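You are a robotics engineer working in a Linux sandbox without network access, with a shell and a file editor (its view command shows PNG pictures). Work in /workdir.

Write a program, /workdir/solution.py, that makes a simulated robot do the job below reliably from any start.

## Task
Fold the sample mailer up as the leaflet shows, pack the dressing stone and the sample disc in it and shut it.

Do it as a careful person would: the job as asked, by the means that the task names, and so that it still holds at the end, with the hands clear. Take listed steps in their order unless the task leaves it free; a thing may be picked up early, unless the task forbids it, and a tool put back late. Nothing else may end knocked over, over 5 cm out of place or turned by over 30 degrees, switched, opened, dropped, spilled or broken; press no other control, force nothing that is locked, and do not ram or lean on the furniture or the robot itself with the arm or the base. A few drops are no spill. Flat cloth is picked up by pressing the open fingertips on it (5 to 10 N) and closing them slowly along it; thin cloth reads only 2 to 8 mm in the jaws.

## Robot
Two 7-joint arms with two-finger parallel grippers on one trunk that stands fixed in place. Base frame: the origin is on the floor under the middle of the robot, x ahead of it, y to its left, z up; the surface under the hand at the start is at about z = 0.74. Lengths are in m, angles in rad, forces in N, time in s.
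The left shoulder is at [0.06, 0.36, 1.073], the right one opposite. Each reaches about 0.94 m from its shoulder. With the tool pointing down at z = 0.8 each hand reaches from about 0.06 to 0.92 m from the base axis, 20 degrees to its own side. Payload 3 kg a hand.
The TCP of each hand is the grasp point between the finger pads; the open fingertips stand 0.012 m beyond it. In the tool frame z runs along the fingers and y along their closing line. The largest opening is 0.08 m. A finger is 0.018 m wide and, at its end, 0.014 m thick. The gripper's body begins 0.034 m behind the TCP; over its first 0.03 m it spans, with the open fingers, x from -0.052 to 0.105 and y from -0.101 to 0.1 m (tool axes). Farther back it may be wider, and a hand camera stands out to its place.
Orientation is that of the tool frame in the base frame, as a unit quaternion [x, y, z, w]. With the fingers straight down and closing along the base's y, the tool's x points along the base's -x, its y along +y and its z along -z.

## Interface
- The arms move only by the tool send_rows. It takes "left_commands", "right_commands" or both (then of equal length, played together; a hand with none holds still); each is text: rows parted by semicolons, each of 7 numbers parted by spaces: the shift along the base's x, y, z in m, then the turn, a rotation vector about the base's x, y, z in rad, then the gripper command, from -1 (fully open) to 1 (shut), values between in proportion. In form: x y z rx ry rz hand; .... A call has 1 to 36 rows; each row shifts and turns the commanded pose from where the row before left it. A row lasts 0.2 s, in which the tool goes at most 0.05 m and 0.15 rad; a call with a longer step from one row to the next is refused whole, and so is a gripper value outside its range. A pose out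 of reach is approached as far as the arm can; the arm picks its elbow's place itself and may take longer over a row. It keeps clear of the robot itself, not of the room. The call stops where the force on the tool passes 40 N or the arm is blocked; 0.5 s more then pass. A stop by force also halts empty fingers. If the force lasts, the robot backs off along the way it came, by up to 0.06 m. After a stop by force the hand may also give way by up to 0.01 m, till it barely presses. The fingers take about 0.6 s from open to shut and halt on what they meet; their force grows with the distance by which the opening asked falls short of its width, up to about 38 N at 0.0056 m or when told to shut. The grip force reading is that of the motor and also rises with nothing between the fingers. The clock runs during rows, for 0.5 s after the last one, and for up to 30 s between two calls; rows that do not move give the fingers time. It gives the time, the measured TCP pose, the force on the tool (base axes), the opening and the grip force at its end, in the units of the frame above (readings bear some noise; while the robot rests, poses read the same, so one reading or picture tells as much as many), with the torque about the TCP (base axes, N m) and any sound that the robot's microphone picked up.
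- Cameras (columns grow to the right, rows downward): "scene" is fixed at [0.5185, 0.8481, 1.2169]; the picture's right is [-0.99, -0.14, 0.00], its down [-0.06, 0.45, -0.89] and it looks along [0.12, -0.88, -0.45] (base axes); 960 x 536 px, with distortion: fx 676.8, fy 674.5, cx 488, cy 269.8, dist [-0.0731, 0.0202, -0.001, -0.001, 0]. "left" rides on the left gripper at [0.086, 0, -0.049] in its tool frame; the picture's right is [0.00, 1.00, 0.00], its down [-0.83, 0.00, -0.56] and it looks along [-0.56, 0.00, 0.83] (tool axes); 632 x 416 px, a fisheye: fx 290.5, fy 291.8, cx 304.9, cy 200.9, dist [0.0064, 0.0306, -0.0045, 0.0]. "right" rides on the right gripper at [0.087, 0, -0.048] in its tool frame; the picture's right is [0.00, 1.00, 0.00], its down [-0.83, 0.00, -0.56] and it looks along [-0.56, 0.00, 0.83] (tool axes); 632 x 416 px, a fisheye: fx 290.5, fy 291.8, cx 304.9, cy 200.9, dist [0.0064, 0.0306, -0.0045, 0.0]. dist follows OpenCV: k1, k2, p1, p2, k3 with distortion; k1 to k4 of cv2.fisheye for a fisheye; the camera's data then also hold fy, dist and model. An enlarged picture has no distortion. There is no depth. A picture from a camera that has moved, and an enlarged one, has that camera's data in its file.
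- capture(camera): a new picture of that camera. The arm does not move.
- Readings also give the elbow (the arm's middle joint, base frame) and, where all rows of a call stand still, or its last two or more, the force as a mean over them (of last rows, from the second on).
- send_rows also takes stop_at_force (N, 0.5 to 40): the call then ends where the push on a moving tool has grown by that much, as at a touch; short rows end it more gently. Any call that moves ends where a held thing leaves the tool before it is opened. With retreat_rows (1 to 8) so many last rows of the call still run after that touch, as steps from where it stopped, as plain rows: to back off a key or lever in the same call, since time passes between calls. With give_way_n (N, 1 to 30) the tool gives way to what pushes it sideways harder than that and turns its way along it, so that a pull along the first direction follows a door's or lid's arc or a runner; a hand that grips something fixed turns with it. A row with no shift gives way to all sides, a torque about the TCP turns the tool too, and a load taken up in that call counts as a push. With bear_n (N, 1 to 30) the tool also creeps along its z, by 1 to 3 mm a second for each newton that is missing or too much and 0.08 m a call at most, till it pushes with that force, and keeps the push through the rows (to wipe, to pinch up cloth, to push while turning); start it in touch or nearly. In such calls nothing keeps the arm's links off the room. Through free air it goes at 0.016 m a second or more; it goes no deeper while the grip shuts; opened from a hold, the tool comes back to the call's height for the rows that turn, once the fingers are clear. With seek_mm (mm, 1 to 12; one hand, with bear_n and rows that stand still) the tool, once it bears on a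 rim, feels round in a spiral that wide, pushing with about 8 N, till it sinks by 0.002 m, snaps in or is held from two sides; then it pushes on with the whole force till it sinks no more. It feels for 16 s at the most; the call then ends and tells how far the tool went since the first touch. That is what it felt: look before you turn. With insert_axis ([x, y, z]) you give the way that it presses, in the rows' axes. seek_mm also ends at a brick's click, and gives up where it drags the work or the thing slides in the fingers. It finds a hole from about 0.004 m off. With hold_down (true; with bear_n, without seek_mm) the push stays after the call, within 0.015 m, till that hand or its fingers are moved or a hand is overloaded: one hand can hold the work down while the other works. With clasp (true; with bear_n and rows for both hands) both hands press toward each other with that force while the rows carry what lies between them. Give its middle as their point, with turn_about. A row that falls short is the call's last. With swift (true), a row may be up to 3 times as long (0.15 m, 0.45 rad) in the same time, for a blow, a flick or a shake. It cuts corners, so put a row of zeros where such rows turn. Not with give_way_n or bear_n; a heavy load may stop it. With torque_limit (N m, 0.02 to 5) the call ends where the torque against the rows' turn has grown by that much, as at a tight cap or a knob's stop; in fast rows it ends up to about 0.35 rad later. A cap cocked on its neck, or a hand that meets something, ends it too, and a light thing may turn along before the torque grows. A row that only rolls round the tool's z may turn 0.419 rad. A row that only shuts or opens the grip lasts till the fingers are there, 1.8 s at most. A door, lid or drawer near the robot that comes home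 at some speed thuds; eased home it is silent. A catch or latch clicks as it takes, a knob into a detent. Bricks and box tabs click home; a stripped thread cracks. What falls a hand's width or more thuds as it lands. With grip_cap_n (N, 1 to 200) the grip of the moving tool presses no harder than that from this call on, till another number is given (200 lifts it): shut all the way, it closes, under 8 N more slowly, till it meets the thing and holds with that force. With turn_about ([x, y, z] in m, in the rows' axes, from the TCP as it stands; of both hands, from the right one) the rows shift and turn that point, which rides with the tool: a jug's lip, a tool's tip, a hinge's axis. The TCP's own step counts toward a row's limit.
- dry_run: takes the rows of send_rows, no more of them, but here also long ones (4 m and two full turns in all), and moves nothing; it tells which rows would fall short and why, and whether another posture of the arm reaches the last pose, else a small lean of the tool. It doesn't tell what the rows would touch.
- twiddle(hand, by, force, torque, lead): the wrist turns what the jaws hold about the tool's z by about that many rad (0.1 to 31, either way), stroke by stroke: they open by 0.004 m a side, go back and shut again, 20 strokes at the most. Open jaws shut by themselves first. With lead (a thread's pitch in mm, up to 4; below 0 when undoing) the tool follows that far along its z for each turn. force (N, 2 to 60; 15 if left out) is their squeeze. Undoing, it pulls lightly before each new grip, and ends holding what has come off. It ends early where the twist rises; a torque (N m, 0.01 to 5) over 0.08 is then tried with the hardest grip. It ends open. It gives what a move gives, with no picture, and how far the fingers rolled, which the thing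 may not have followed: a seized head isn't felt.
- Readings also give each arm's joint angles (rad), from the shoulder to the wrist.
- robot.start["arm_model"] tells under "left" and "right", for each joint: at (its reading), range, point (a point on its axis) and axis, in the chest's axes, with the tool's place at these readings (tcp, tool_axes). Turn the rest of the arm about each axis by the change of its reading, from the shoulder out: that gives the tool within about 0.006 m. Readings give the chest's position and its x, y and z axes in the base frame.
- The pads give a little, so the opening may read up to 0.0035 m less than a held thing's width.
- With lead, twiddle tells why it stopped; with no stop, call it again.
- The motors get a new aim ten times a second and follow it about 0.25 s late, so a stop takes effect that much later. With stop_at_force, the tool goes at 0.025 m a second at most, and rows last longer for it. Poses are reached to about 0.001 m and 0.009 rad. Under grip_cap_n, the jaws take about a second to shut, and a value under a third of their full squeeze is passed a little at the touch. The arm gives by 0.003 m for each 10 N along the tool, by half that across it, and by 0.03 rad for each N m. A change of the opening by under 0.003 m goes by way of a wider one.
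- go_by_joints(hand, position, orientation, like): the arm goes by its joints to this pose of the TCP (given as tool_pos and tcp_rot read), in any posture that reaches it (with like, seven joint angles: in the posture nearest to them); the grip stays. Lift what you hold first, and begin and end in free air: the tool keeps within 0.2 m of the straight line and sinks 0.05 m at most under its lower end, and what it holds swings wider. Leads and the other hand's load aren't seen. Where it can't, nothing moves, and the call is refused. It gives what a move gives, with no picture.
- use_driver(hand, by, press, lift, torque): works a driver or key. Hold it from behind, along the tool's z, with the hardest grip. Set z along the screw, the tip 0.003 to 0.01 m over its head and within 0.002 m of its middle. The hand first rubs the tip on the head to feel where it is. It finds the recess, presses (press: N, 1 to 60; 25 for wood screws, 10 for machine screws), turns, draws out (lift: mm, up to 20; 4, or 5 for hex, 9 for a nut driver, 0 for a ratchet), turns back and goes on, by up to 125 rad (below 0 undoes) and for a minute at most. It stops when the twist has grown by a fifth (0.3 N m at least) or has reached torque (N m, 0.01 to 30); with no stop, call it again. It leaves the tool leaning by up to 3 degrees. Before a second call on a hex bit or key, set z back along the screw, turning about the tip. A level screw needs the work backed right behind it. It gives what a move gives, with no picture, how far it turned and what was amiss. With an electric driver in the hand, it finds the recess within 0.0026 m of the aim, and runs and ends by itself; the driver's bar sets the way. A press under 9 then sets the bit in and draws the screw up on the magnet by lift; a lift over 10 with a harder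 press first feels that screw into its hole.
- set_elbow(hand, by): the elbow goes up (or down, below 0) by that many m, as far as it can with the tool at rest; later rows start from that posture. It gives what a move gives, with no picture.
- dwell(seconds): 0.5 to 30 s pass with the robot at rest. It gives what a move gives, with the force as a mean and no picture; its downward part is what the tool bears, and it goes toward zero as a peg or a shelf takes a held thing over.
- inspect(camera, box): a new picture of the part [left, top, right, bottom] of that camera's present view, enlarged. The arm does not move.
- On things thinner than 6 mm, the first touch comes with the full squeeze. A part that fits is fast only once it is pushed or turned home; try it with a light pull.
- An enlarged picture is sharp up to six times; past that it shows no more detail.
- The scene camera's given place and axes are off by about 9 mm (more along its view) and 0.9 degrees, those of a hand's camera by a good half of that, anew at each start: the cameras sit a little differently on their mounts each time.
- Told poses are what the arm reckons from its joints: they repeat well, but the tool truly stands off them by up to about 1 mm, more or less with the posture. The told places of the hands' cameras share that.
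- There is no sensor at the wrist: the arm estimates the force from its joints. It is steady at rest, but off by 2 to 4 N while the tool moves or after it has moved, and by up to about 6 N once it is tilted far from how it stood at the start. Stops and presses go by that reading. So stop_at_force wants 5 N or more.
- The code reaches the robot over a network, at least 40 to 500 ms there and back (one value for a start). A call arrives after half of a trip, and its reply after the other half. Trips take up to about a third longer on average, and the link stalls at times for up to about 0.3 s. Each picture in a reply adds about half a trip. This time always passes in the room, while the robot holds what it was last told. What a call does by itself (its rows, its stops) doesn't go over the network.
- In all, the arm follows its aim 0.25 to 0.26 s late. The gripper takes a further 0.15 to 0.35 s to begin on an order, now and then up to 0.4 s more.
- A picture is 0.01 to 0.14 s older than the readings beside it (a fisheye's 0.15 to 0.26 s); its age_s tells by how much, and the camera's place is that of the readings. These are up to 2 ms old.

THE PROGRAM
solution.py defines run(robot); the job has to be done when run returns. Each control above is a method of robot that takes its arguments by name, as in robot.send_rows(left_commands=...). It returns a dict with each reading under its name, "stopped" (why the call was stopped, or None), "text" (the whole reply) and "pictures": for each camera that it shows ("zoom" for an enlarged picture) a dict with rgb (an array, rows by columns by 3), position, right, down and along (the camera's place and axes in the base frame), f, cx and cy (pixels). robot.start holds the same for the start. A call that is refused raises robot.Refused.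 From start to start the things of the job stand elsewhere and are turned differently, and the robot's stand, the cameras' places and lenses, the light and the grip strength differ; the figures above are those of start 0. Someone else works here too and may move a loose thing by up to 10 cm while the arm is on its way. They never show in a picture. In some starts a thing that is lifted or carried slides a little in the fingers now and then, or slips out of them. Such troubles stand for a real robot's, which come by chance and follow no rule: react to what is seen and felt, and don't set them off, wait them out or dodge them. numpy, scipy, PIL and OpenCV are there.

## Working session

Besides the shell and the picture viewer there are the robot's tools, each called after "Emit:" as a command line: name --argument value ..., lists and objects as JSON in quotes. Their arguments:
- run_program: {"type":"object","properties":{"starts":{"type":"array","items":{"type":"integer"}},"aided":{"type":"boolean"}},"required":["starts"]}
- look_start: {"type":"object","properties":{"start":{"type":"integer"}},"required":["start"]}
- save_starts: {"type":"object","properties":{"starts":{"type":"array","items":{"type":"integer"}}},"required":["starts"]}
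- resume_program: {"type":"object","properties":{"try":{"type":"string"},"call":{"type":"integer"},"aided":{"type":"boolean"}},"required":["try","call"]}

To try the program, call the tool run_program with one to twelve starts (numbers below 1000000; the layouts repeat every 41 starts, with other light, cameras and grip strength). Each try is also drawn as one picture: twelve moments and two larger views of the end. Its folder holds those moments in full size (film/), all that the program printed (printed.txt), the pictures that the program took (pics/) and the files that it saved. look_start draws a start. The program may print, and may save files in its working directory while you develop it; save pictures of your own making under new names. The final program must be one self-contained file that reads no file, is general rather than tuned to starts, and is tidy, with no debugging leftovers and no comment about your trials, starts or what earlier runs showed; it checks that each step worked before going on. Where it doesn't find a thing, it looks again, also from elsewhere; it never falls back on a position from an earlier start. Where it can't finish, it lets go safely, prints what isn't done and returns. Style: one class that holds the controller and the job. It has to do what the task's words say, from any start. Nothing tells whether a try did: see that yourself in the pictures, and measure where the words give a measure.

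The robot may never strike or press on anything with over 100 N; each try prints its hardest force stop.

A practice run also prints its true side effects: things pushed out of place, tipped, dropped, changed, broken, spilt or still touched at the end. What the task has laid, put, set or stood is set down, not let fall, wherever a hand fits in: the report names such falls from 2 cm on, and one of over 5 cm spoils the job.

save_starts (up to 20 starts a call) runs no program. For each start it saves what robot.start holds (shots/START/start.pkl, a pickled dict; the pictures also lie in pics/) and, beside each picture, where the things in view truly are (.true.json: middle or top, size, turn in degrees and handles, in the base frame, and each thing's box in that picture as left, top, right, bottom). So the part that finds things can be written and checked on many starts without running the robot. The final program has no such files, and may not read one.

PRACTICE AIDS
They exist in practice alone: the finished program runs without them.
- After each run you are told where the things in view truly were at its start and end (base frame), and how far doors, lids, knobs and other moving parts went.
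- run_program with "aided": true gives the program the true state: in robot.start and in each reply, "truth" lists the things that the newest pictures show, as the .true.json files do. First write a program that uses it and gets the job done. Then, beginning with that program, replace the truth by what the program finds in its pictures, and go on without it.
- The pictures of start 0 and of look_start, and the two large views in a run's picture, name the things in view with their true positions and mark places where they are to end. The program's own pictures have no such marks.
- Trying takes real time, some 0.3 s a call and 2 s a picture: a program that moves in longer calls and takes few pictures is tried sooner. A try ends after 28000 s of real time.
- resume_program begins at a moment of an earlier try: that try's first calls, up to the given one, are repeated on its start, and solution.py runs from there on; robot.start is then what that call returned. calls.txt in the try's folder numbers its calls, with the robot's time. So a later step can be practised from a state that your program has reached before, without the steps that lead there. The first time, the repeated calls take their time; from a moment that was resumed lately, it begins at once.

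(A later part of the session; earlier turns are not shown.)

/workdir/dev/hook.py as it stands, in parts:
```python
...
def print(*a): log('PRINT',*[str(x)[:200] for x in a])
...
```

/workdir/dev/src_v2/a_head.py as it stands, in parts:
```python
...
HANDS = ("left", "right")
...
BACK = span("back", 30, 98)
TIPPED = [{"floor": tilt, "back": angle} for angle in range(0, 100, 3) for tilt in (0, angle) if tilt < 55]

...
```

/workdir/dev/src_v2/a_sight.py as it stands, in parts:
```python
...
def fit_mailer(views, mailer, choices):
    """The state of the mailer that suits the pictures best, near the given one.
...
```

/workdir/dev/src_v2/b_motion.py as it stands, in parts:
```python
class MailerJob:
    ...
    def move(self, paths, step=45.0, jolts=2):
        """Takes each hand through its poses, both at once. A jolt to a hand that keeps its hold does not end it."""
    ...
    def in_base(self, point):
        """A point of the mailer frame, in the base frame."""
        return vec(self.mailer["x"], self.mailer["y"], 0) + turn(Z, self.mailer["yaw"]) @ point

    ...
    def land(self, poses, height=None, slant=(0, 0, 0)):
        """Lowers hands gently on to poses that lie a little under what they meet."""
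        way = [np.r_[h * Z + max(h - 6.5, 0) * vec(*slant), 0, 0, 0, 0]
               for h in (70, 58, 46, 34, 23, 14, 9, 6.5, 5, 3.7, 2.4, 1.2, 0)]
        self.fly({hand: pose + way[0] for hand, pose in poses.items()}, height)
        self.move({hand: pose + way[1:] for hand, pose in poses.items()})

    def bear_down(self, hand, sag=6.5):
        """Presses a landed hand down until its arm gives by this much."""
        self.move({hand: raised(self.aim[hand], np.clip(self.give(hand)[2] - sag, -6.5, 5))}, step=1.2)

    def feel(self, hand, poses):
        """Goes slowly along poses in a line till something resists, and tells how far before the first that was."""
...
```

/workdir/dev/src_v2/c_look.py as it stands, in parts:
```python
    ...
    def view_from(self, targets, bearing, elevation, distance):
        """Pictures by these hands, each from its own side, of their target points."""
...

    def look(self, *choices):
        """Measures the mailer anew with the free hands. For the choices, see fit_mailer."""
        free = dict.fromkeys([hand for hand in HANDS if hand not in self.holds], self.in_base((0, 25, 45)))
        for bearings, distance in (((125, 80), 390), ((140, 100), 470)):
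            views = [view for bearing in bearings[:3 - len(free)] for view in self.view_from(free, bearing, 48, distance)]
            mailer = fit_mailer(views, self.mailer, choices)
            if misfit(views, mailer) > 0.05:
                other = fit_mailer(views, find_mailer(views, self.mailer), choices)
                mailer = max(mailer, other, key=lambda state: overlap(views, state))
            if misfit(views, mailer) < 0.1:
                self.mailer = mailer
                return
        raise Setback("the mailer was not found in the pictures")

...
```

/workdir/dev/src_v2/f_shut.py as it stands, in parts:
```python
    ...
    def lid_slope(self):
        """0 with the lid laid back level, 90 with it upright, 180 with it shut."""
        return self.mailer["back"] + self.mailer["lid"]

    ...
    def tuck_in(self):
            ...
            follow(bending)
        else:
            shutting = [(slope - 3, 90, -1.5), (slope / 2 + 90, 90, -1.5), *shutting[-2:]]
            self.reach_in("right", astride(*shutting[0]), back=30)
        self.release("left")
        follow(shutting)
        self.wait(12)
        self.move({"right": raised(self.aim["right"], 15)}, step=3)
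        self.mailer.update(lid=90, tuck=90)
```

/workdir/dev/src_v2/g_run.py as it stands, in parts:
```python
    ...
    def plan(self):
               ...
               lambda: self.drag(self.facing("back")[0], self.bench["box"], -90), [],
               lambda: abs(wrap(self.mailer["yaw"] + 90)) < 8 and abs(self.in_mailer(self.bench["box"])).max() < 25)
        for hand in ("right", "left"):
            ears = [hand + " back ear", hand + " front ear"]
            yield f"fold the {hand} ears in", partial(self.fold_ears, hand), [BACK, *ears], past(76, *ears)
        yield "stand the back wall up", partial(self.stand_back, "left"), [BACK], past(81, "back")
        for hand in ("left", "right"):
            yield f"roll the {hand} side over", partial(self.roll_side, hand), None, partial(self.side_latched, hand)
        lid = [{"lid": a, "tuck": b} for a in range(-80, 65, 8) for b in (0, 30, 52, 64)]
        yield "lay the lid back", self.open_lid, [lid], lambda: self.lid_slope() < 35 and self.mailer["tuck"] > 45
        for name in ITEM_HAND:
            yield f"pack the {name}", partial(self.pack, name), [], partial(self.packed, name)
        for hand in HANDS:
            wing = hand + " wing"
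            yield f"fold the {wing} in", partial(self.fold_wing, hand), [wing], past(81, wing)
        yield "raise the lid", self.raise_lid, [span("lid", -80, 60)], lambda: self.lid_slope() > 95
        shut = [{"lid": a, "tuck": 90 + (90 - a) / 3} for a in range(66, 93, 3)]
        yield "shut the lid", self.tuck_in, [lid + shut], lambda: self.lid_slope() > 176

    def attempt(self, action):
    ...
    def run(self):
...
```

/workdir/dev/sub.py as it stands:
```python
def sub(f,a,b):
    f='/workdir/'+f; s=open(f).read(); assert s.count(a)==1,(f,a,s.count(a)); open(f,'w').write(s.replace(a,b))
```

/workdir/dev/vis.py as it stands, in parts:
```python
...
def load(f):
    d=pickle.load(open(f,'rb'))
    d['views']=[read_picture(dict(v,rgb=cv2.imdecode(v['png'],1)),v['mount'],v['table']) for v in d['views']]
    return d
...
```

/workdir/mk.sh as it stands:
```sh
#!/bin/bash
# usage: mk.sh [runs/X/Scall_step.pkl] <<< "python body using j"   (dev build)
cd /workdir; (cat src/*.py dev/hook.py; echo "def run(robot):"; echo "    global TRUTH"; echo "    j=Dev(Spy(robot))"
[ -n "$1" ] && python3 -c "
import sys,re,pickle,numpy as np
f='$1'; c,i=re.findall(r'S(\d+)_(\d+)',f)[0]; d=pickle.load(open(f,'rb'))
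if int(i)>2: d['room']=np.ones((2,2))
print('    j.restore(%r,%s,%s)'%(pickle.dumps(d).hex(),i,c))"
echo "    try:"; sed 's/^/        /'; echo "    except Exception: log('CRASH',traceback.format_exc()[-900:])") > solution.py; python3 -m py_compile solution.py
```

```bash
cd /workdir && cat dev/fake.py; cat dev/arm.py; grep -E "^#(4[3-9]|5[0-9]|6[0-9]) " runs/056_start32/joints.txt | cut -c1-200
```

```text
"kinematic dry run of the whole flow: reach, heading range, hand-hand distance, fly collisions"
import sys,glob,pickle; sys.path.insert(0,'dev')
import model as M, arm
from scipy.spatial import cKDTree
exec(''.join(open(f).read() for f in sorted(glob.glob('src/*.py'))))
np.set_printoptions(precision=0,suppress=True,linewidth=200)
SK=M.skin(np.zeros(3),np.eye(3),60); SK=SK[np.unique(np.round(SK/14),axis=0,return_index=True)[1]]; TREE=cKDTree(SK)
def where():
    f=sys._getframe(2); o=[]
    while f and f.f_code.co_name not in('attempt','run','go'):
        if f.f_code.co_name[0]!='<' and f.f_code.co_name not in o[-1:]: o.append(f.f_code.co_name)
        f=f.f_back
    return '.'.join(o[::-1])
class Fake(MailerJob):
    def __init__(s,l):
        s.aim={'left':vec(590,320,274,180,0,0,80),'right':vec(577,-130,330,-180,0,0,80)}
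        MailerJob.__init__(s,type('R',(),{'start':None})); s.q={h:arm.AM[h]['at'] for h in HANDS}; s.l=l; s.bad={}; s.t=0; s.pics=0
    def measured(s,h): p=s.aim[h].copy(); p[6]=p[6] or (32 if s.carried or 'pick' in where() else 3); return p
    def give(s,h): return np.zeros(3)
    def bear_down(s,*a): s.t+=1
    def feel(s,h,p): s.move({h:p[0]}); return 3
    def wait(s,t): s.t+=t
    def pictures(s,h): s.pics+=len(h); return []
    def spot(s,*a,**k): return True
    def flag(s,k,v):
        k=k+' '+s.w; s.bad[k]=max(s.bad.get(k,-1e9),round(v))
    def move(s,paths,step=45.):
        rows={h:s.rows_through(h,p,step) for h,p in paths.items()}; s.w=where(); n=max(map(len,rows.values())); s.t+=0.8+0.2*n
        P=rims(s.mailer)[0]
        for i in range(n):
            for h,r in rows.items():
                p=r[min(i,len(r)-1)]; A=tool_axes(*p[3:6])
                if Rotation.from_matrix(A@tool_axes(*s.aim[h][3:6]).T).magnitude()>0.149: s.flag('turn',1)
                s.aim[h]=p; up=-A[:,2]; d=p[:3]+207*up-(60,360*OUTWARD[h],333); rad=d-up*(d@up); w=np.linalg.norm(d-88*rad/np.linalg.norm(rad))
                if w>700: s.flag('reach '+h,w)
                if w<215: s.flag('near '+h,-w)
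                if DETAIL:
                    q=s.q[h]=arm.ik(h,p[:3],A,s.q[h])[0]; lo,hi=arm.AM[h]['range'].T; o=np.maximum(q-hi,lo-q)/RAD
                    if o.max()>-8: s.flag('joint%d '%(o.argmax()+1)+h,o.max())
                    if q[5]<0.08: s.flag('singular '+h,-q[5]/RAD)
                    if p[2]>280 and o.max()>0: s.q[h]=arm.AM[h]['at']
                if (s.w.endswith('fly') and 2<i<len(r) or s.w.endswith('reach_in')) and DETAIL:
                    c=M.clear(p[:3],A,p[6],P)
                    if c<8: s.flag('hit '+h,-c); print('HIT',s.w,h,i,len(r),round(c),s.in_mailer(p),p[2:])
            a,b=s.aim['left'],s.aim['right']
            if np.linalg.norm((a-b)[:3])<330 and (i%2 or i==n-1):
                d=TREE.query((SK@tool_axes(*a[3:6]).T+a[:3]-b[:3])@tool_axes(*b[3:6]),distance_upper_bound=50)[0].min()
                if d<40: s.flag('apart',-d)
    def look(s,*c):
        free=dict.fromkeys([h for h in HANDS if h not in s.holds],s.in_base((0,25,45)))
        for b in (125,80)[:3-len(free)]: s.view_from(free,b,48,390)
    def survey(s):
        l=s.l; s.overview(HANDS,490,230,86); s.overview(HANDS,770,200,58)
        s.mailer.update(x=1000*l['m']['centre'][0],y=1000*l['m']['centre'][1],yaw=l['m']['yaw'])
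        mid=dict.fromkeys(HANDS,s.in_base((0,60,0))); s.view_from(mid,125,52,420); s.view_from(mid,70,52,340)
        far=min(970,1000*l['leaf'][:,0].min()); near=np.clip(far-460,280,480)
        s.room=np.minimum(MAP[...,0]-near,np.hypot(np.maximum(far-MAP[...,0],0),np.maximum(abs(MAP[...,1])-220,0)))
        s.bench={"flat": vec(max(min(580, far - 260), near + 210), 0),"box": vec(max(min(560, far - 280), near + 110), 0)}
        s.items={k:vec(*(1000*vec(*l[k]['centre'][:2])),l[k]['yaw']) for k in ITEM_HAND}
    def go(s):
        for d,act,ch,ok in s.plan():
            act(); m=s.mailer
            if 'crease' in d: m['front']=45
            if 'raise the front' in d: m['front']=87
            if 'roll' in d: h=d.split()[2]; s.latched.add(h); m.update({h+' outer':90,h+' top':81,h+' inner':98})
            if 'wing' in d: m[d.split()[2]+' wing']=94
            if ch is not None: s.look()
            if 'pack' in d: s.items[d.split()[2]]=s.in_base((0,0,0))
            if not ok(): print('NOT OK',d)
misfit=lambda *a:0
L=pickle.load(open('dev/layouts.pkl','rb')); DETAIL=len(sys.argv)>1; allb={}
for k in (map(int,sys.argv[1:]) if DETAIL else L):
    j=Fake(L[k])
    try: j.go()
    except Setback as e: print(k,e)
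    for a,v in j.bad.items(): allb.setdefault(a,[]).append((v,k))
print('time',j.t,'pics',j.pics)
for a,v in sorted(allb.items()): print(a,len(v),sorted(v)[::-1][:4])
"FK/IK of the arms from the arm model (mm, z from table)"
import pickle,numpy as np,cv2
_m=pickle.load(open('/workdir/shots/16/start.pkl','rb'))['arm_model']
AM={h:{k:np.array(v,float) for k,v in _m[h].items()} for h in('left','right')}
def fk(h,q):
    m=AM[h]; R=np.eye(3); t=np.array([0,0,333.]); P=[];A=[]
    for p,a,d in zip(m['point']*1000,m['axis'],q-m['at']):
        P.append(R@p+t); A.append(R@a); r=cv2.Rodrigues(a*d)[0]; t=t+R@(p-r@p); R=R@r
    return R@m['tcp']*1000+t,R@m['tool_axes'].T,np.array(P),np.array(A)
def ik(h,p,R,q,q3=0.):
    q=np.array(q,float); q[2]=q3
    for _ in range(40):
        p0,R0,P,A=fk(h,q); e=np.r_[(p-p0)/400,cv2.Rodrigues(R@R0.T)[0][:,0]]
        if abs(e).max()<2e-3: break
        J=np.c_[np.cross(A,p0-P)/400,A].T; J[:,2]=0
        d=J.T@np.linalg.solve(J@J.T+1e-4*np.eye(6),e); q+=d*min(1,0.4/abs(d).max())
    return q,P,A
#43 act.lay_across.fly l [516  47  80 180   0   0   0] [ 0.3  0.5  0.3  2.2 -0.3  0.5  0.8]
#43 act.lay_across.fly r [ 608 -290   80 -180    0    0    0] [ 0.2  0.4 -0.   2.2  0.   0.5  0.1]
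#47 act.lay_across.land.fly l [516  47  80 180   0   0   0] [ 0.3  0.5  0.3  2.2 -0.3  0.5  0.8]
#47 act.lay_across.land.fly r [ 608 -290   80 -180    0    0    0] [ 0.2  0.4 -0.   2.2  0.   0.5  0.1]
#48 act.lay_across.land l [517  46  12 180   0   0   0] [ 0.3  0.6  0.3  2.1 -0.4  0.4  0.9]
#48 act.lay_across.land r [ 608 -290   13 -180    0    0    0] [ 0.1  0.6 -0.   2.2  0.   0.4  0.1]
#49 withdraw l [517  46  12 180   0   0   0] [ 0.3  0.6  0.3  2.1 -0.4  0.4  0.9]
#50 withdraw l [517  46  82 180   0   0   0] [ 0.2  0.5  0.3  2.2 -0.3  0.5  0.8]
#51 withdraw r [ 608 -290   13 -180    0    0    0] [ 0.1  0.6 -0.   2.2  0.   0.4  0.1]
#52 withdraw r [ 608 -290   83 -180    0    0    0] [ 0.2  0.4 -0.   2.2  0.   0.5  0.1]
#53 check.look.view_from.fly l [492  10 308 125  -8  11  80] [ 0.  -0.1  0.6  2.3  0.2  0.7 -0.4]
#53 check.look.view_from.fly r [ 492 -261  308 -125   -8  -11   80] [ 0.1 -0.4  0.1  2.6  0.3  0.8 -1. ]
#57 act.lay_across.fly l [516  46  80 180   0   0   0] [ 0.2  0.5  0.4  2.2 -0.3  0.5  0.8]
#57 act.lay_across.fly r [ 607 -290   80 -180    0    0    0] [0.1 0.4 0.  2.2 0.  0.5 0.1]
#61 act.lay_across.land.fly l [516  46  80 180   0   0   0] [ 0.2  0.5  0.4  2.2 -0.3  0.5  0.8]
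#61 act.lay_across.land.fly r [ 607 -290   80 -180    0    0    0] [0.1 0.4 0.  2.2 0.  0.5 0.1]
#62 act.lay_across.land l [516  46  10 180   0   0   0] [ 0.3  0.6  0.3  2.1 -0.4  0.4  0.9]
#62 act.lay_across.land r [ 607 -290   10 -180    0    0    0] [0.1 0.6 0.  2.2 0.  0.4 0.1]
#63 act.lay_across l [516  46  13 180   0   0   0] [ 0.3  0.6  0.3  2.1 -0.4  0.4  0.9]
#63 act.lay_across r [ 607 -290   14 -180    0    0    0] [0.1 0.6 0.  2.2 0.  0.4 0.1]
#64 act.lay_across l [711  95  13 180   0   0   0] [ 0.2  0.9  0.3  1.5 -0.3  0.7  0.6]
#64 act.lay_across r [ 530 -193   14 -180    0    0    0] [0.3 0.5 0.  2.4 0.  0.3 0.3]
#65 act.lay_across l [805  73  14 180   0   0   0] [ 0.3  1.5  0.2  0.5 -0.2  1.2  0.4]
#65 act.lay_across r [ 512  -70   14 -180    0    0    0] [0.6 0.6 0.  2.2 0.  0.3 0.6]
#66 act.lay_across l [805  72  14 180   0   0   0] [ 0.3  1.5  0.2  0.5 -0.2  1.2  0.4]
#66 act.lay_across r [ 508  -75   14 -180    0    0    0] [0.6 0.6 0.  2.2 0.  0.3 0.6]
#67 withdraw r [ 508  -75   13 -180    0    0    0] [0.6 0.6 0.  2.2 0.  0.3 0.6]
#68 withdraw r [ 508  -75   83 -180    0    0    0] [0.6 0.4 0.  2.3 0.  0.5 0.6]
#69 withdraw l [805  72  14 180   0   0   0] [ 0.3  1.5  0.2  0.5 -0.2  1.2  0.4]
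```

```bash
cd /workdir && cat dev/sub.py && python3 - <<'E'
import sys; sys.path.insert(0,'dev')
from sub import sub
sub('src/c_look.py','''    def look(self, *choices):
        """Measures the mailer anew with the free hands. For the choices, see fit_mailer."""
        free = dict.fromkeys([hand for hand in HANDS if hand not in self.holds], self.in_base((0, 25, 45)))
        for bearings, distance in (((125, 80), 390), ((140, 100), 470)):
            views = [view for bearing in bearings[:3 - len(free)] for view in self.view_from(free, bearing, 48, distance)]
''','''    def look(self, *choices):
        """Measures the mailer anew with the free hands. For the choices, see fit_mailer."""
        free = dict.fromkeys([hand for hand in HANDS if hand not in self.holds], self.in_base((0, 25, 45)))
        for bearings, distance in (((125, 80), 390), ((140, 100), 470)):
            views = [view for bearing in bearings[:3 - len(free)]
                     for view in self.view_from(free, bearing, 48, distance)]
''')
sub('src/f_shut.py','''        self.mailer.update(lid=90, tuck=90)
''','''        self.mailer.update(lid=90, tuck=90)

    def lid_shut(self):
        """Looks across the box from low down on both sides, where a lid that is ajar stands out against the table."""
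        if self.lid_slope() > 150:
            views = self.view_from(dict.fromkeys(HANDS, self.in_base((0, 0, 60))), 90, 17, 300)
            self.mailer = fit_mailer(views, self.mailer, [LID_AJAR])
        return self.lid_slope() > 176
''')
sub('src/a_head.py','''TIPPED = [''','''LID_OPEN = [{"lid": angle, "tuck": bend} for angle in range(-80, 65, 8) for bend in (0, 30, 52, 64)]
LID_AJAR = [{"lid": 90 - gape, "tuck": 90 + gape / 3} for gape in range(0, 28, 2)]
TIPPED = [''')
sub('src/g_run.py','''        lid = [{"lid": a, "tuck": b} for a in range(-80, 65, 8) for b in (0, 30, 52, 64)]
        yield "lay the lid back", self.open_lid, [lid], lambda: self.lid_slope() < 35 and self.mailer["tuck"] > 45
''','''        yield "lay the lid back", self.open_lid, [LID_OPEN], lambda: self.lid_slope() < 35 and self.mailer["tuck"] > 45
''')
sub('src/g_run.py','''        shut = [{"lid": a, "tuck": 90 + (90 - a) / 3} for a in range(66, 93, 3)]
        yield "shut the lid", self.tuck_in, [lid + shut], lambda: self.lid_slope() > 176
''','''        yield "shut the lid", self.tuck_in, [LID_OPEN + LID_AJAR], self.lid_shut
''')
sub('dev/fake.py','misfit=lambda *a:0','misfit=lambda *a:0; fit_mailer=lambda v,m,c:m')
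E
python3 dev/fake.py; python3 dev/fake.py 15 32 | tail -30; python3 - <<'E'
import pickle
L=pickle.load(open('/workdir/dev/layouts.pkl','rb'))
for k,l in L.items(): print(k,round(1000*l['leaf'][:,0].min()),[round(1000*x) for x in l['m']['centre'][:2]],round(l['m']['yaw']),end=' | ')
E
```

```text
def sub(f,a,b):
    f='/workdir/'+f; s=open(f).read(); assert s.count(a)==1,(f,a,s.count(a)); open(f,'w').write(s.replace(a,b))
time 756.1999999999999 pics 62
apart crease_walls.tip_floor 41 [(-28, 40), (-28, 39), (-28, 38), (-28, 37)]
apart fold_ears.fold_ear 41 [(-28, 40), (-28, 39), (-28, 38), (-28, 37)]
apart pack 41 [(-19, 40), (-19, 39), (-19, 38), (-19, 37)]
apart pack.drop_off 41 [(-24, 40), (-24, 39), (-24, 38), (-24, 37)]
apart pack.drop_off.grip 41 [(-19, 40), (-19, 39), (-19, 38), (-19, 37)]
apart packed.view_from.fly 41 [(-31, 40), (-31, 39), (-31, 38), (-31, 37)]
apart raise_back 41 [(-16, 17), (-16, 15), (-19, 3), (-20, 24)]
apart roll_side 41 [(-33, 40), (-33, 39), (-33, 38), (-33, 37)]
apart roll_side.grip 41 [(-33, 40), (-33, 39), (-33, 38), (-33, 37)]
near left park.pick.fly 1 [(-214, 8)]
reach left lay_across 4 [(753, 32), (753, 18), (732, 2), (728, 0)]
reach left look.view_from.fly 4 [(749, 32), (749, 18), (728, 2), (724, 0)]
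reach right lay_across 3 [(740, 35), (714, 11), (707, 13)]
reach right look.view_from.fly 8 [(736, 35), (723, 32), (723, 21), (723, 18)]
reach right open_lid 3 [(708, 32), (708, 21), (708, 18)]
reach right open_lid.let_go 5 [(718, 32), (718, 21), (718, 18), (706, 9)]
reach right open_lid.let_go.grip 3 [(708, 32), (708, 21), (708, 18)]
time 774.7999999999996 pics 62
apart crease_walls.tip_floor 2 [(-28, 32), (-28, 15)]
apart fold_ears.fold_ear 2 [(-28, 32), (-28, 15)]
apart pack 2 [(-19, 32), (-19, 15)]
apart pack.drop_off 2 [(-24, 32), (-24, 15)]
apart pack.drop_off.grip 2 [(-19, 32), (-19, 15)]
apart packed.view_from.fly 2 [(-31, 32), (-31, 15)]
apart raise_back 2 [(-16, 15), (-33, 32)]
apart roll_side 2 [(-33, 32), (-33, 15)]
apart roll_side.grip 2 [(-33, 32), (-33, 15)]
joint4 left lay_across 1 [(1, 32)]
joint4 left look.view_from.fly 1 [(69, 32)]
joint4 right look.view_from.fly 1 [(72, 32)]
reach left lay_across 1 [(753, 32)]
reach left look.view_from.fly 1 [(749, 32)]
reach right look.view_from.fly 1 [(723, 32)]
reach right open_lid 1 [(708, 32)]
reach right open_lid.let_go 1 [(718, 32)]
reach right open_lid.let_go.grip 1 [(708, 32)]
singular left fold_wing 1 [(3, 15)]
singular left lay_across 1 [(-1, 15)]
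singular left roll_side.raise_side 1 [(-2, 15)]
singular left roll_side.raise_side.feel 1 [(-2, 15)]
singular left roll_side.raise_side.reach_in 1 [(-1, 15)]
singular right fold_wing 1 [(3, 15)]
singular right roll_side.raise_side 1 [(-1, 15)]
singular right roll_side.raise_side.feel 1 [(-2, 15)]
singular right roll_side.raise_side.reach_in 1 [(-1, 15)]
0 913 [592, 83] 55 | 1 874 [622, 28] 173 | 2 917 [559, 39] -107 | 3 753 [611, -10] 66 | 4 876 [663, 89] -166 | 5 778 [492, 5] -78 | 6 770 [533, -96] -40 | 7 792 [535, -165] 145 | 8 811 [488, -17] -130 | 9 927 [690, -80] 136 | 10 823 [522, -28] -64 | 11 898 [643, -161] -28 | 12 833 [526, -114] -122 | 13 890 [630, -123] -29 | 14 817 [561, -100] -133 | 15 720 [471, 53] -60 | 16 877 [529, 54] -108 | 17 734 [508, 0] 60 | 18 972 [575, -63] -113 | 19 835 [556, -220] -47 | 20 778 [523, -43] 4 | 21 962 [638, -50] 144 | 22 774 [482, -30] -77 | 23 779 [503, -196] 6 | 24 759 [516, -16] -95 | 25 809 [516, -8] -112 | 26 871 [513, -126] -79 | 27 828 [544, 35] -73 | 28 865 [586, -88] -49 | 29 868 [655, -153] 128 | 30 848 [707, -86] 116 | 31 876 [570, -20] -31 | 32 1091 [561, -122] -99 | 33 878 [567, -205] -44 | 34 862 [573, -143] -14 | 35 926 [613, -131] -43 | 36 813 [525, -96] -126 | 37 906 [671, -65] 112 | 38 850 [618, 157] -121 | 39 852 [590, -91] -4 | 40 796 [489, -29] -35 | 
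```

```bash
cd /workdir && python3 - <<'E'
import sys; sys.path.insert(0,'dev')
from sub import sub
sub('src/b_motion.py','''        self.move({hand: pose + way[1:] for hand, pose in poses.items()})
''','''        try:
            self.move({hand: pose + way[1:] for hand, pose in poses.items()})
        except Setback:
            if any(np.abs(self.aim[hand] - pose)[:3].max() > 5 for hand, pose in poses.items()):
                raise
            self.move(poses, step=0.8)
''')
sub('src/c_look.py','near + 210','near + 205')
E
./mk.sh <<'E'
j.limit=3; j.run()
E
```

```text
(no output)
```

Emit:
run_program --starts '[41,43,44,49,50,52,60,62,64,71,76,79]' --aided true

```text
start 41: the program ran to its end; ended at 73 s after 60 calls; force stops 0; side effects: none; picture: runs/057_start41/film.png
truly, at the start (base frame, m): sample mailer middle [0.592, 0.083, 0.741], turned 55.0 degrees; dressing stone middle [0.617, -0.289, 0.748], turned 44.0 degrees; sample mailer inside top [0.589, 0.086, 0.743], turned 55.0 degrees; sample disc middle [0.618, 0.313, 0.748], turned -31.0 degrees; sample mailer right lid wing middle [0.514, 0.265, 0.741], turned to 0.0 degrees (shut 90.0, open 0.0); sample mailer left front ear middle [0.595, -0.058, 0.741], turned to -0.0 degrees (shut 90.0, open 0.0); sample mailer left inner wall middle [0.482, -0.073, 0.741], turned to 0.0 degrees (shut 90.0, open 0.0); sample mailer left wall top middle [0.501, -0.046, 0.741], turned to 0.0 degrees (shut 90.0, open 0.0); sample mailer right back ear middle [0.589, 0.224, 0.741], turned to 0.0 degrees (shut 90.0, open 0.0); sample mailer left outer wall middle [0.521, -0.018, 0.741], turned to -0.0 degrees (shut 90.0, open 0.0); sample mailer lid middle [0.455, 0.179, 0.741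], turned to -0.0 degrees (shut 90.0, open 0.0); sample mailer tuck flap middle [0.39, 0.225, 0.741], turned to -0.0 degrees (shut 90.0, open 0.0); sample mailer back wall middle [0.522, 0.132, 0.741], turned to -0.0 degrees (shut 90.0, open 0.0); sample mailer right outer wall middle [0.663, 0.185, 0.741], turned to -0.0 degrees (shut 90.0, open 0.0); sample mailer right wall top middle [0.682, 0.212, 0.741], turned to 0.0 degrees (shut 90.0, open 0.0); sample mailer front wall middle [0.661, 0.035, 0.741], turned to 0.0 degrees (shut 90.0, open 0.0)
truly, at the end (base frame, m): sample mailer middle [0.592, 0.083, 0.741], turned 55.0 degrees; dressing stone middle [0.617, -0.289, 0.748], turned 44.0 degrees; sample mailer inside top [0.589, 0.086, 0.743], turned 55.0 degrees; sample disc middle [0.618, 0.313, 0.748], turned -31.0 degrees; sample mailer right back ear middle [0.589, 0.224, 0.741], turned to 0.0 degrees (shut 90.0, open 0.0); sample mailer left front ear middle [0.595, -0.058, 0.741], turned to -0.0 degrees (shut 90.0, open 0.0); sample mailer left outer wall middle [0.521, -0.018, 0.741], turned to -0.0 degrees (shut 90.0, open 0.0); sample mailer right lid wing middle [0.514, 0.265, 0.741], turned to 0.0 degrees (shut 90.0, open 0.0); sample mailer left wall top middle [0.501, -0.046, 0.741], turned to 0.0 degrees (shut 90.0, open 0.0); sample mailer front wall middle [0.661, 0.035, 0.741], turned to 0.0 degrees (shut 90.0, open 0.0); sample mailer right outer wall middle [0.663, 0.185, 0.741], turned to -0.0 degrees (shut 90.0, open 0.0); sample mailer right wall top middle [0.682, 0.212, 0.741], turned to 0.0 degrees (shut 90.0, open 0.0); sample mailer left inner wall middle [0.482, -0.073, 0.741], turned to 0.0 degrees (shut 90.0, open 0.0); sample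 mailer back wall middle [0.522, 0.132, 0.741], turned to -0.0 degrees (shut 90.0, open 0.0); sample mailer left back ear middle [0.458, 0.038, 0.741], turned to 0.0 degrees (shut 90.0, open 0.0); sample mailer right inner wall middle [0.702, 0.24, 0.741], turned to 0.0 degrees (shut 90.0, open 0.0)
truly, parts that move: sample mailer right lid wing turns from 90 (shut) to 0 (open) degrees: 0 at the start, 0 to 0 on the way, 0 at the end; sample mailer left front ear turns from 90 (shut) to 0 (open) degrees: -0 at the start, -0 to -0 on the way, -0 at the end; sample mailer left inner wall turns from 90 (shut) to 0 (open) degrees: 0 at the start, 0 to 0 on the way, 0 at the end; sample mailer left wall top turns from 90 (shut) to 0 (open) degrees: 0 at the start, 0 to 0 on the way, 0 at the end; sample mailer right back ear turns from 90 (shut) to 0 (open) degrees: 0 at the start, 0 to 0 on the way, 0 at the end; sample mailer left outer wall turns from 90 (shut) to 0 (open) degrees: -0 at the start, -0 to -0 on the way, -0 at the end; sample mailer lid turns from 90 (shut) to 0 (open) degrees: -0 at the start, -0 to -0 on the way, -0 at the end; sample mailer tuck flap turns from 90 (shut) to 0 (open) degrees: -0 at the start, -0 to -0 on the way, -0 at the end

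start 43: the program ran to its end; ended at 862 s after 401 calls; force stops 0; side effects: none; picture: runs/057_start43/film.png
truly, at the start (base frame, m): sample mailer middle [0.559, 0.039, 0.741], turned -107.0 degrees; dressing stone middle [0.581, -0.271, 0.748], turned 101.0 degrees; sample mailer inside top [0.563, 0.037, 0.743], turned -107.0 degrees; sample disc middle [0.604, 0.355, 0.748], turned 100.0 degrees; sample mailer right inner wall middle [0.501, -0.144, 0.741], turned to 0.0 degrees (shut 90.0, open 0.0); sample mailer right wall top middle [0.511, -0.112, 0.741], turned to 0.0 degrees (shut 90.0, open 0.0); sample mailer right outer wall middle [0.522, -0.08, 0.741], turned to -0.0 degrees (shut 90.0, open 0.0); sample mailer right back ear middle [0.604, -0.095, 0.741], turned to 0.0 degrees (shut 90.0, open 0.0); sample mailer left inner wall middle [0.616, 0.221, 0.741], turned to 0.0 degrees (shut 90.0, open 0.0); sample mailer left wall top middle [0.606, 0.189, 0.741], turned to 0.0 degrees (shut 90.0, open 0.0); sample mailer right front ear middle [0.445, -0.045, 0.741], turned to -0.0 degrees (shut 90.0, open 0.0); sample mailer right lid wing middle [0.687, -0.111, 0.741], turned to 0.0 degrees (shut 90.0, open 0.0); sample mailer left outer wall middle [0.596, 0.157, 0.741], turned to -0.0 degrees (shut 90.0, open 0.0); sample mailer left front ear middle [0.514, 0.172, 0.741], turned to -0.0 degrees (shut 90.0, open 0.0); sample mailer left back ear middle [0.672, 0.122, 0.741], turned to 0.0 degrees (shut 90.0, open 0.0); sample mailer back wall middle [0.64, 0.013, 0.741], turned to -0.0 degrees (shut 90.0, open 0.0)
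truly, at the end (base frame, m): sample mailer left wall top middle [0.568, 0.092, 0.803], turned to 81.4 degrees (shut 90.0, open 0.0); sample mailer right wall top middle [0.562, -0.088, 0.803], turned to 84.4 degrees (shut 90.0, open 0.0); sample mailer left outer wall middle [0.569, 0.095, 0.772], turned to 89.6 degrees (shut 90.0, open 0.0); sample mailer right outer wall middle [0.562, -0.092, 0.772], turned to 89.6 degrees (shut 90.0, open 0.0); sample mailer left inner wall middle [0.568, 0.088, 0.774], turned to 97.8 degrees (shut 90.0, open 0.0); sample mailer right inner wall middle [0.562, -0.085, 0.773], turned to 94.9 degrees (shut 90.0, open 0.0); sample mailer right lid wing middle [0.563, -0.078, 0.779], turned to 96.5 degrees (shut 90.0, open 0.0); sample mailer lid middle [0.565, 0.002, 0.802], turned to 89.7 degrees (shut 90.0, open 0.0); sample mailer tuck flap middle [0.514, 0.004, 0.774], turned to 90.0 degrees (shut 90.0, open 0.0); sample mailer front wall middle [0.511, 0.004, 0.772], turned to 89.2 degrees (shut 90.0, open 0.0)
truly, parts that move: sample mailer right inner wall turns from 90 (shut) to 0 (open) degrees: 0 at the start, 0 to 110.8 on the way, 94.9 at the end; sample mailer right wall top turns from 90 (shut) to 0 (open) degrees: 0 at the start, -0.3 to 98.9 on the way, 84.4 at the end; sample mailer right outer wall turns from 90 (shut) to 0 (open) degrees: -0 at the start, -0.7 to 90.5 on the way, 89.6 at the end; sample mailer right back ear turns from 90 (shut) to 0 (open) degrees: 0 at the start, -30.1 to 159.2 on the way, 89.5 at the end; sample mailer left inner wall turns from 90 (shut) to 0 (open) degrees: 0 at the start, 0 to 107.7 on the way, 97.8 at the end; sample mailer left wall top turns from 90 (shut) to 0 (open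) degrees: 0 at the start, 0 to 97.8 on the way, 81.4 at the end; sample mailer right front ear turns from 90 (shut) to 0 (open) degrees: -0 at the start, -23.8 to 161.5 on the way, 89.5 at the end; sample mailer right lid wing turns from 90 (shut) to 0 (open) degrees: 0 at the start, 0 to 164.8 on the way, 96.5 at the end

start 44: the program ran to its end; ended at 886 s after 457 calls; force stops 0; side effects: none; picture: runs/057_start44/film.png
truly, at the start (base frame, m): sample mailer middle [0.611, -0.01, 0.741], turned 66.0 degrees; dressing stone middle [0.498, -0.341, 0.748], turned -94.0 degrees; sample mailer inside top [0.607, -0.009, 0.743], turned 66.0 degrees; sample disc middle [0.49, 0.344, 0.748], turned -67.0 degrees; sample mailer right back ear middle [0.58, 0.127, 0.741], turned to 0.0 degrees (shut 90.0, open 0.0); sample mailer right lid wing middle [0.499, 0.153, 0.741], turned to 0.0 degrees (shut 90.0, open 0.0); sample mailer right inner wall middle [0.687, 0.165, 0.741], turned to 0.0 degrees (shut 90.0, open 0.0); sample mailer right wall top middle [0.674, 0.134, 0.741], turned to 0.0 degrees (shut 90.0, open 0.0); sample mailer left inner wall middle [0.534, -0.185, 0.741], turned to 0.0 degrees (shut 90.0, open 0.0); sample mailer right outer wall middle [0.66, 0.103, 0.741], turned to -0.0 degrees (shut 90.0, open 0.0); sample mailer left wall top middle [0.548, -0.155, 0.741], turned to 0.0 degrees (shut 90.0, open 0.0); sample mailer left front ear middle [0.641, -0.148, 0.741], turned to -0.0 degrees (shut 90.0, open 0.0); sample mailer left outer wall middle [0.561, -0.124, 0.741], turned to -0.0 degrees (shut 90.0, open 0.0); sample mailer back wall middle [0.533, 0.024, 0.741], turned to -0.0 degrees (shut 90.0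, open 0.0); sample mailer lid middle [0.457, 0.057, 0.741], turned to -0.0 degrees (shut 90.0, open 0.0); sample mailer right front ear middle [0.732, 0.061, 0.741], turned to -0.0 degrees (shut 90.0, open 0.0)
truly, at the end (base frame, m): sample mailer right wall top middle [0.494, -0.125, 0.803], turned to 81.7 degrees (shut 90.0, open 0.0); sample mailer right outer wall middle [0.494, -0.128, 0.772], turned to 89.6 degrees (shut 90.0, open 0.0); sample mailer right lid wing middle [0.496, -0.115, 0.78], turned to 94.5 degrees (shut 90.0, open 0.0); sample mailer right inner wall middle [0.495, -0.121, 0.774], turned to 97.5 degrees (shut 90.0, open 0.0); sample mailer left wall top middle [0.499, 0.056, 0.803], turned to 84.7 degrees (shut 90.0, open 0.0); sample mailer lid middle [0.498, -0.034, 0.802], turned to 90.1 degrees (shut 90.0, open 0.0); sample mailer left outer wall middle [0.499, 0.059, 0.772], turned to 89.6 degrees (shut 90.0, open 0.0); sample mailer left lid wing middle [0.5, 0.046, 0.78], turned to 93.1 degrees (shut 90.0, open 0.0); sample mailer tuck flap middle [0.446, -0.033, 0.774], turned to 89.5 degrees (shut 90.0, open 0.0); sample mailer front wall middle [0.443, -0.033, 0.772], turned to 89.8 degrees (shut 90.0, open 0.0); sample mailer back wall middle [0.551, -0.036, 0.772], turned to 90.5 degrees (shut 90.0, open 0.0)
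truly, parts that move: sample mailer right back ear turns from 90 (shut) to 0 (open) degrees: 0 at the start, -32.3 to 158.1 on the way, 89.5 at the end; sample mailer right lid wing turns from 90 (shut) to 0 (open) degrees: 0 at the start, 0 to 161.7 on the way, 94.5 at the end; sample mailer right inner wall turns from 90 (shut) to 0 (open) degrees: 0 at the start, 0 to 103.9 on the way, 97.5 at the end; sample mailer right wall top turns from 90 (shut) to 0 (open) degrees: 0 at the start, 0 to 98.3 on the way, 81.7 at the end; sample mailer left inner wall turns from 90 (shut) to 0 (open) degrees: 0 at the start, 0 to 110.3 on the way, 94.6 at the end; sample mailer right outer wall turns from 90 (shut) to 0 (open) degrees: -0 at the start, -0 to 90.5 on the way, 89.6 at the end; sample mailer left wall top turns from 90 (shut) to 0 (open) degrees: 0 at the start, -0.3 to 97.9 on the way, 84.7 at the end; sample mailer left front ear turns from 90 (shut) to 0 (open) degrees: -0 at the start, -24.6 to 158 on the way, 89.5 at the end

start 49: the program ran to its end; ended at 828 s after 396 calls; force stops 0; side effects: none; picture: runs/057_start49/film.png
truly, at the start (base frame, m): sample mailer middle [0.488, -0.017, 0.741], turned -130.0 degrees; dressing stone middle [0.443, -0.324, 0.748], turned -114.0 degrees; sample mailer inside top [0.491, -0.019, 0.743], turned -130.0 degrees; sample disc middle [0.355, 0.366, 0.748], turned -69.0 degrees; sample mailer right lid wing middle [0.55, -0.205, 0.741], turned to 0.0 degrees (shut 90.0, open 0.0); sample mailer right back ear middle [0.479, -0.157, 0.741], turned to 0.0 degrees (shut 90.0, open 0.0); sample mailer left front ear middle [0.497, 0.124, 0.741], turned to -0.0 degrees (shut 90.0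, open 0.0); sample mailer lid middle [0.616, -0.124, 0.741], turned to -0.0 degrees (shut 90.0, open 0.0); sample mailer back wall middle [0.553, -0.071, 0.741], turned to -0.0 degrees (shut 90.0, open 0.0); sample mailer right outer wall middle [0.408, -0.112, 0.741], turned to -0.0 degrees (shut 90.0, open 0.0); sample mailer right wall top middle [0.387, -0.138, 0.741], turned to 0.0 degrees (shut 90.0, open 0.0); sample mailer tuck flap middle [0.677, -0.175, 0.741], turned to -0.0 degrees (shut 90.0, open 0.0); sample mailer right inner wall middle [0.365, -0.164, 0.741], turned to 0.0 degrees (shut 90.0, open 0.0); sample mailer left inner wall middle [0.61, 0.13, 0.741], turned to 0.0 degrees (shut 90.0, open 0.0); sample mailer left wall top middle [0.589, 0.104, 0.741], turned to 0.0 degrees (shut 90.0, open 0.0); sample mailer left outer wall middle [0.567, 0.078, 0.741], turned to -0.0 degrees (shut 90.0, open 0.0)
truly, at the end (base frame, m): sample mailer middle [0.532, -0.001, 0.741], turned -91.0 degrees; sample mailer right wall top middle [0.53, -0.091, 0.803], turned to 84.7 degrees (shut 90.0, open 0.0); sample mailer left wall top middle [0.534, 0.089, 0.803], turned to 80.5 degrees (shut 90.0, open 0.0); sample mailer right outer wall middle [0.53, -0.094, 0.772], turned to 89.6 degrees (shut 90.0, open 0.0); sample mailer left outer wall middle [0.534, 0.093, 0.772], turned to 89.6 degrees (shut 90.0, open 0.0); sample mailer right inner wall middle [0.53, -0.087, 0.773], turned to 94.6 degrees (shut 90.0, open 0.0); sample mailer lid middle [0.532, -0.001, 0.801], turned to 90.5 degrees (shut 90.0, open 0.0); sample mailer tuck flap middle [0.481, 0.0, 0.772], turned to 89.1 degrees (shut 90.0, open 0.0); sample mailer front wall middle [0.478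, 0.0, 0.772], turned to 89.1 degrees (shut 90.0, open 0.0)
truly, parts that move: sample mailer right lid wing turns from 90 (shut) to 0 (open) degrees: 0 at the start, 0 to 162.8 on the way, 95.1 at the end; sample mailer right back ear turns from 90 (shut) to 0 (open) degrees: 0 at the start, -33.1 to 161.3 on the way, 89.5 at the end; sample mailer left front ear turns from 90 (shut) to 0 (open) degrees: -0 at the start, -24.5 to 159.5 on the way, 89.5 at the end; sample mailer lid turns from 90 (shut) to 0 (open) degrees: -0 at the start, -108.1 to 90.5 on the way, 90.5 at the end; sample mailer back wall turns from 90 (shut) to 0 (open) degrees: -0 at the start, -0 to 149.4 on the way, 91.3 at the end; sample mailer right outer wall turns from 90 (shut) to 0 (open) degrees: -0 at the start, -0.7 to 90.5 on the way, 89.6 at the end; sample mailer right wall top turns from 90 (shut) to 0 (open) degrees: 0 at the start, -0.5 to 98.1 on the way, 84.7 at the end; sample mailer tuck flap turns from 90 (shut) to 0 (open) degrees: -0 at the start, -0.6 to 112 on the way, 89.1 at the end

start 50: the program ran to its end; ended at 840 s after 393 calls; force stops 0; side effects: none; picture: runs/057_start50/film.png
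truly, at the start (base frame, m): sample mailer middle [0.69, -0.08, 0.741], turned 136.0 degrees; dressing stone middle [0.554, -0.455, 0.748], turned 103.0 degrees; sample mailer inside top [0.687, -0.083, 0.743], turned 136.0 degrees; sample disc middle [0.675, 0.206, 0.748], turned 87.0 degrees; sample mailer tuck flap middle [0.519, -0.258, 0.741], turned to -0.0 degrees (shut 90.0, open 0.0); sample mailer lid middle [0.574, -0.2, 0.741], turned to -0.0 degrees (shut 90.0, open 0.0); sample mailer left lid wing middle [0.649, -0.273, 0.741], turned to 0.0 degrees (shut 90.0, open 0.0); sample mailer right lid wing middle [0.498, -0.128, 0.741], turned to 0.0 degrees (shut 90.0, open 0.0); sample mailer right inner wall middle [0.552, 0.053, 0.741], turned to 0.0 degrees (shut 90.0, open 0.0); sample mailer back wall middle [0.631, -0.141, 0.741], turned to -0.0 degrees (shut 90.0, open 0.0); sample mailer left back ear middle [0.714, -0.218, 0.741], turned to 0.0 degrees (shut 90.0, open 0.0); sample mailer right wall top middle [0.576, 0.03, 0.741], turned to 0.0 degrees (shut 90.0, open 0.0); sample mailer right outer wall middle [0.601, 0.006, 0.741], turned to -0.0 degrees (shut 90.0, open 0.0); sample mailer right front ear middle [0.666, 0.059, 0.741], turned to -0.0 degrees (shut 90.0, open 0.0); sample mailer right back ear middle [0.55, -0.061, 0.741], turned to 0.0 degrees (shut 90.0, open 0.0); sample mailer left outer wall middle [0.779, -0.166, 0.741], turned to -0.0 degrees (shut 90.0, open 0.0)
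truly, at the end (base frame, m): sample mailer middle [0.564, 0.001, 0.741], turned -89.0 degrees; sample mailer left wall top middle [0.563, 0.091, 0.803], turned to 84.6 degrees (shut 90.0, open 0.0); sample mailer right wall top middle [0.565, -0.089, 0.803], turned to 84.5 degrees (shut 90.0, open 0.0); sample mailer left outer wall middle [0.563, 0.095, 0.772], turned to 89.6 degrees (shut 90.0, open 0.0); sample mailer right outer wall middle [0.565, -0.092, 0.772], turned to 89.6 degrees (shut 90.0, open 0.0); sample mailer left lid wing middle [0.564, 0.081, 0.78], turned to 94.4 degrees (shut 90.0, open 0.0); sample mailer right lid wing middle [0.566, -0.08, 0.78], turned to 93.6 degrees (shut 90.0, open 0.0); sample mailer right inner wall middle [0.565, -0.085, 0.773], turned to 94.8 degrees (shut 90.0, open 0.0); sample mailer lid middle [0.565, 0.001, 0.802], turned to 89.5 degrees (shut 90.0, open 0.0); sample mailer tuck flap middle [0.513, 0.0, 0.775], turned to 90.1 degrees (shut 90.0, open 0.0); sample mailer front wall middle [0.51, 0.0, 0.772], turned to 89.4 degrees (shut 90.0, open 0.0)
truly, parts that move: sample mailer tuck flap turns from 90 (shut) to 0 (open) degrees: -0 at the start, -2.5 to 111.1 on the way, 90.1 at the end; sample mailer lid turns from 90 (shut) to 0 (open) degrees: -0 at the start, -108.2 to 89.5 on the way, 89.5 at the end; sample mailer left lid wing turns from 90 (shut) to 0 (open) degrees: 0 at the start, 0 to 161.1 on the way, 94.4 at the end; sample mailer right lid wing turns from 90 (shut) to 0 (open) degrees: 0 at the start, 0 to 160.4 on the way, 93.6 at the end; sample mailer right inner wall turns from 90 (shut) to 0 (open) degrees: 0 at the start, 0 to 110.8 on the way, 94.8 at the end; sample mailer back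 wall turns from 90 (shut) to 0 (open) degrees: -0 at the start, -0 to 148.1 on the way, 90.9 at the end; sample mailer left back ear turns from 90 (shut) to 0 (open) degrees: 0 at the start, -27.8 to 161.2 on the way, 89.6 at the end; sample mailer right wall top turns from 90 (shut) to 0 (open) degrees: 0 at the start, -0.3 to 97.8 on the way, 84.5 at the end

start 52: the program ran to its end; ended at 140 s after 109 calls; force stops 0; side effects: none; picture: runs/057_start52/film.png
truly, at the start (base frame, m): sample mailer middle [0.643, -0.161, 0.741], turned -28.0 degrees; dressing stone middle [0.536, -0.387, 0.748], turned -155.0 degrees; sample mailer inside top [0.645, -0.157, 0.743], turned -28.0 degrees; sample disc middle [0.773, 0.209, 0.748], turned 150.0 degrees; sample mailer left front ear middle [0.504, -0.181, 0.741], turned to -0.0 degrees (shut 90.0, open 0.0); sample mailer front wall middle [0.604, -0.235, 0.741], turned to 0.0 degrees (shut 90.0, open 0.0); sample mailer left outer wall middle [0.534, -0.103, 0.741], turned to -0.0 degrees (shut 90.0, open 0.0); sample mailer left wall top middle [0.504, -0.087, 0.741], turned to 0.0 degrees (shut 90.0, open 0.0); sample mailer left inner wall middle [0.475, -0.071, 0.741], turned to 0.0 degrees (shut 90.0, open 0.0); sample mailer right front ear middle [0.705, -0.288, 0.741], turned to -0.0 degrees (shut 90.0, open 0.0); sample mailer left back ear middle [0.582, -0.034, 0.741], turned to 0.0 degrees (shut 90.0, open 0.0); sample mailer back wall middle [0.683, -0.086, 0.741], turned to -0.0 degrees (shut 90.0, open 0.0); sample mailer right outer wall middle [0.753, -0.219, 0.741], turned to -0.0 degrees (shut 90.0, open 0.0); sample mailer right wall top middle [0.783,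 -0.235, 0.741], turned to 0.0 degrees (shut 90.0, open 0.0)
truly, at the end (base frame, m): sample mailer middle [0.643, -0.161, 0.741], turned -28.0 degrees; dressing stone middle [0.536, -0.387, 0.748], turned -155.0 degrees; sample mailer inside top [0.645, -0.157, 0.743], turned -28.0 degrees; sample disc middle [0.773, 0.209, 0.748], turned 150.0 degrees; sample mailer left back ear middle [0.582, -0.034, 0.741], turned to 0.0 degrees (shut 90.0, open 0.0); sample mailer front wall middle [0.604, -0.235, 0.741], turned to 0.0 degrees (shut 90.0, open 0.0); sample mailer left lid wing middle [0.63, 0.036, 0.741], turned to 0.0 degrees (shut 90.0, open 0.0); sample mailer left wall top middle [0.504, -0.087, 0.741], turned to 0.0 degrees (shut 90.0, open 0.0); sample mailer left outer wall middle [0.534, -0.103, 0.741], turned to -0.0 degrees (shut 90.0, open 0.0); sample mailer left inner wall middle [0.475, -0.071, 0.741], turned to 0.0 degrees (shut 90.0, open 0.0); sample mailer left front ear middle [0.504, -0.181, 0.741], turned to -0.0 degrees (shut 90.0, open 0.0); sample mailer back wall middle [0.683, -0.086, 0.741], turned to -0.0 degrees (shut 90.0, open 0.0); sample mailer right front ear middle [0.705, -0.288, 0.741], turned to -0.0 degrees (shut 90.0, open 0.0); sample mailer lid middle [0.722, -0.013, 0.741], turned to -0.0 degrees (shut 90.0, open 0.0); sample mailer right outer wall middle [0.753, -0.219, 0.741], turned to -0.0 degrees (shut 90.0, open 0.0); sample mailer tuck flap middle [0.759, 0.057, 0.741], turned to -0.0 degrees (shut 90.0, open 0.0)
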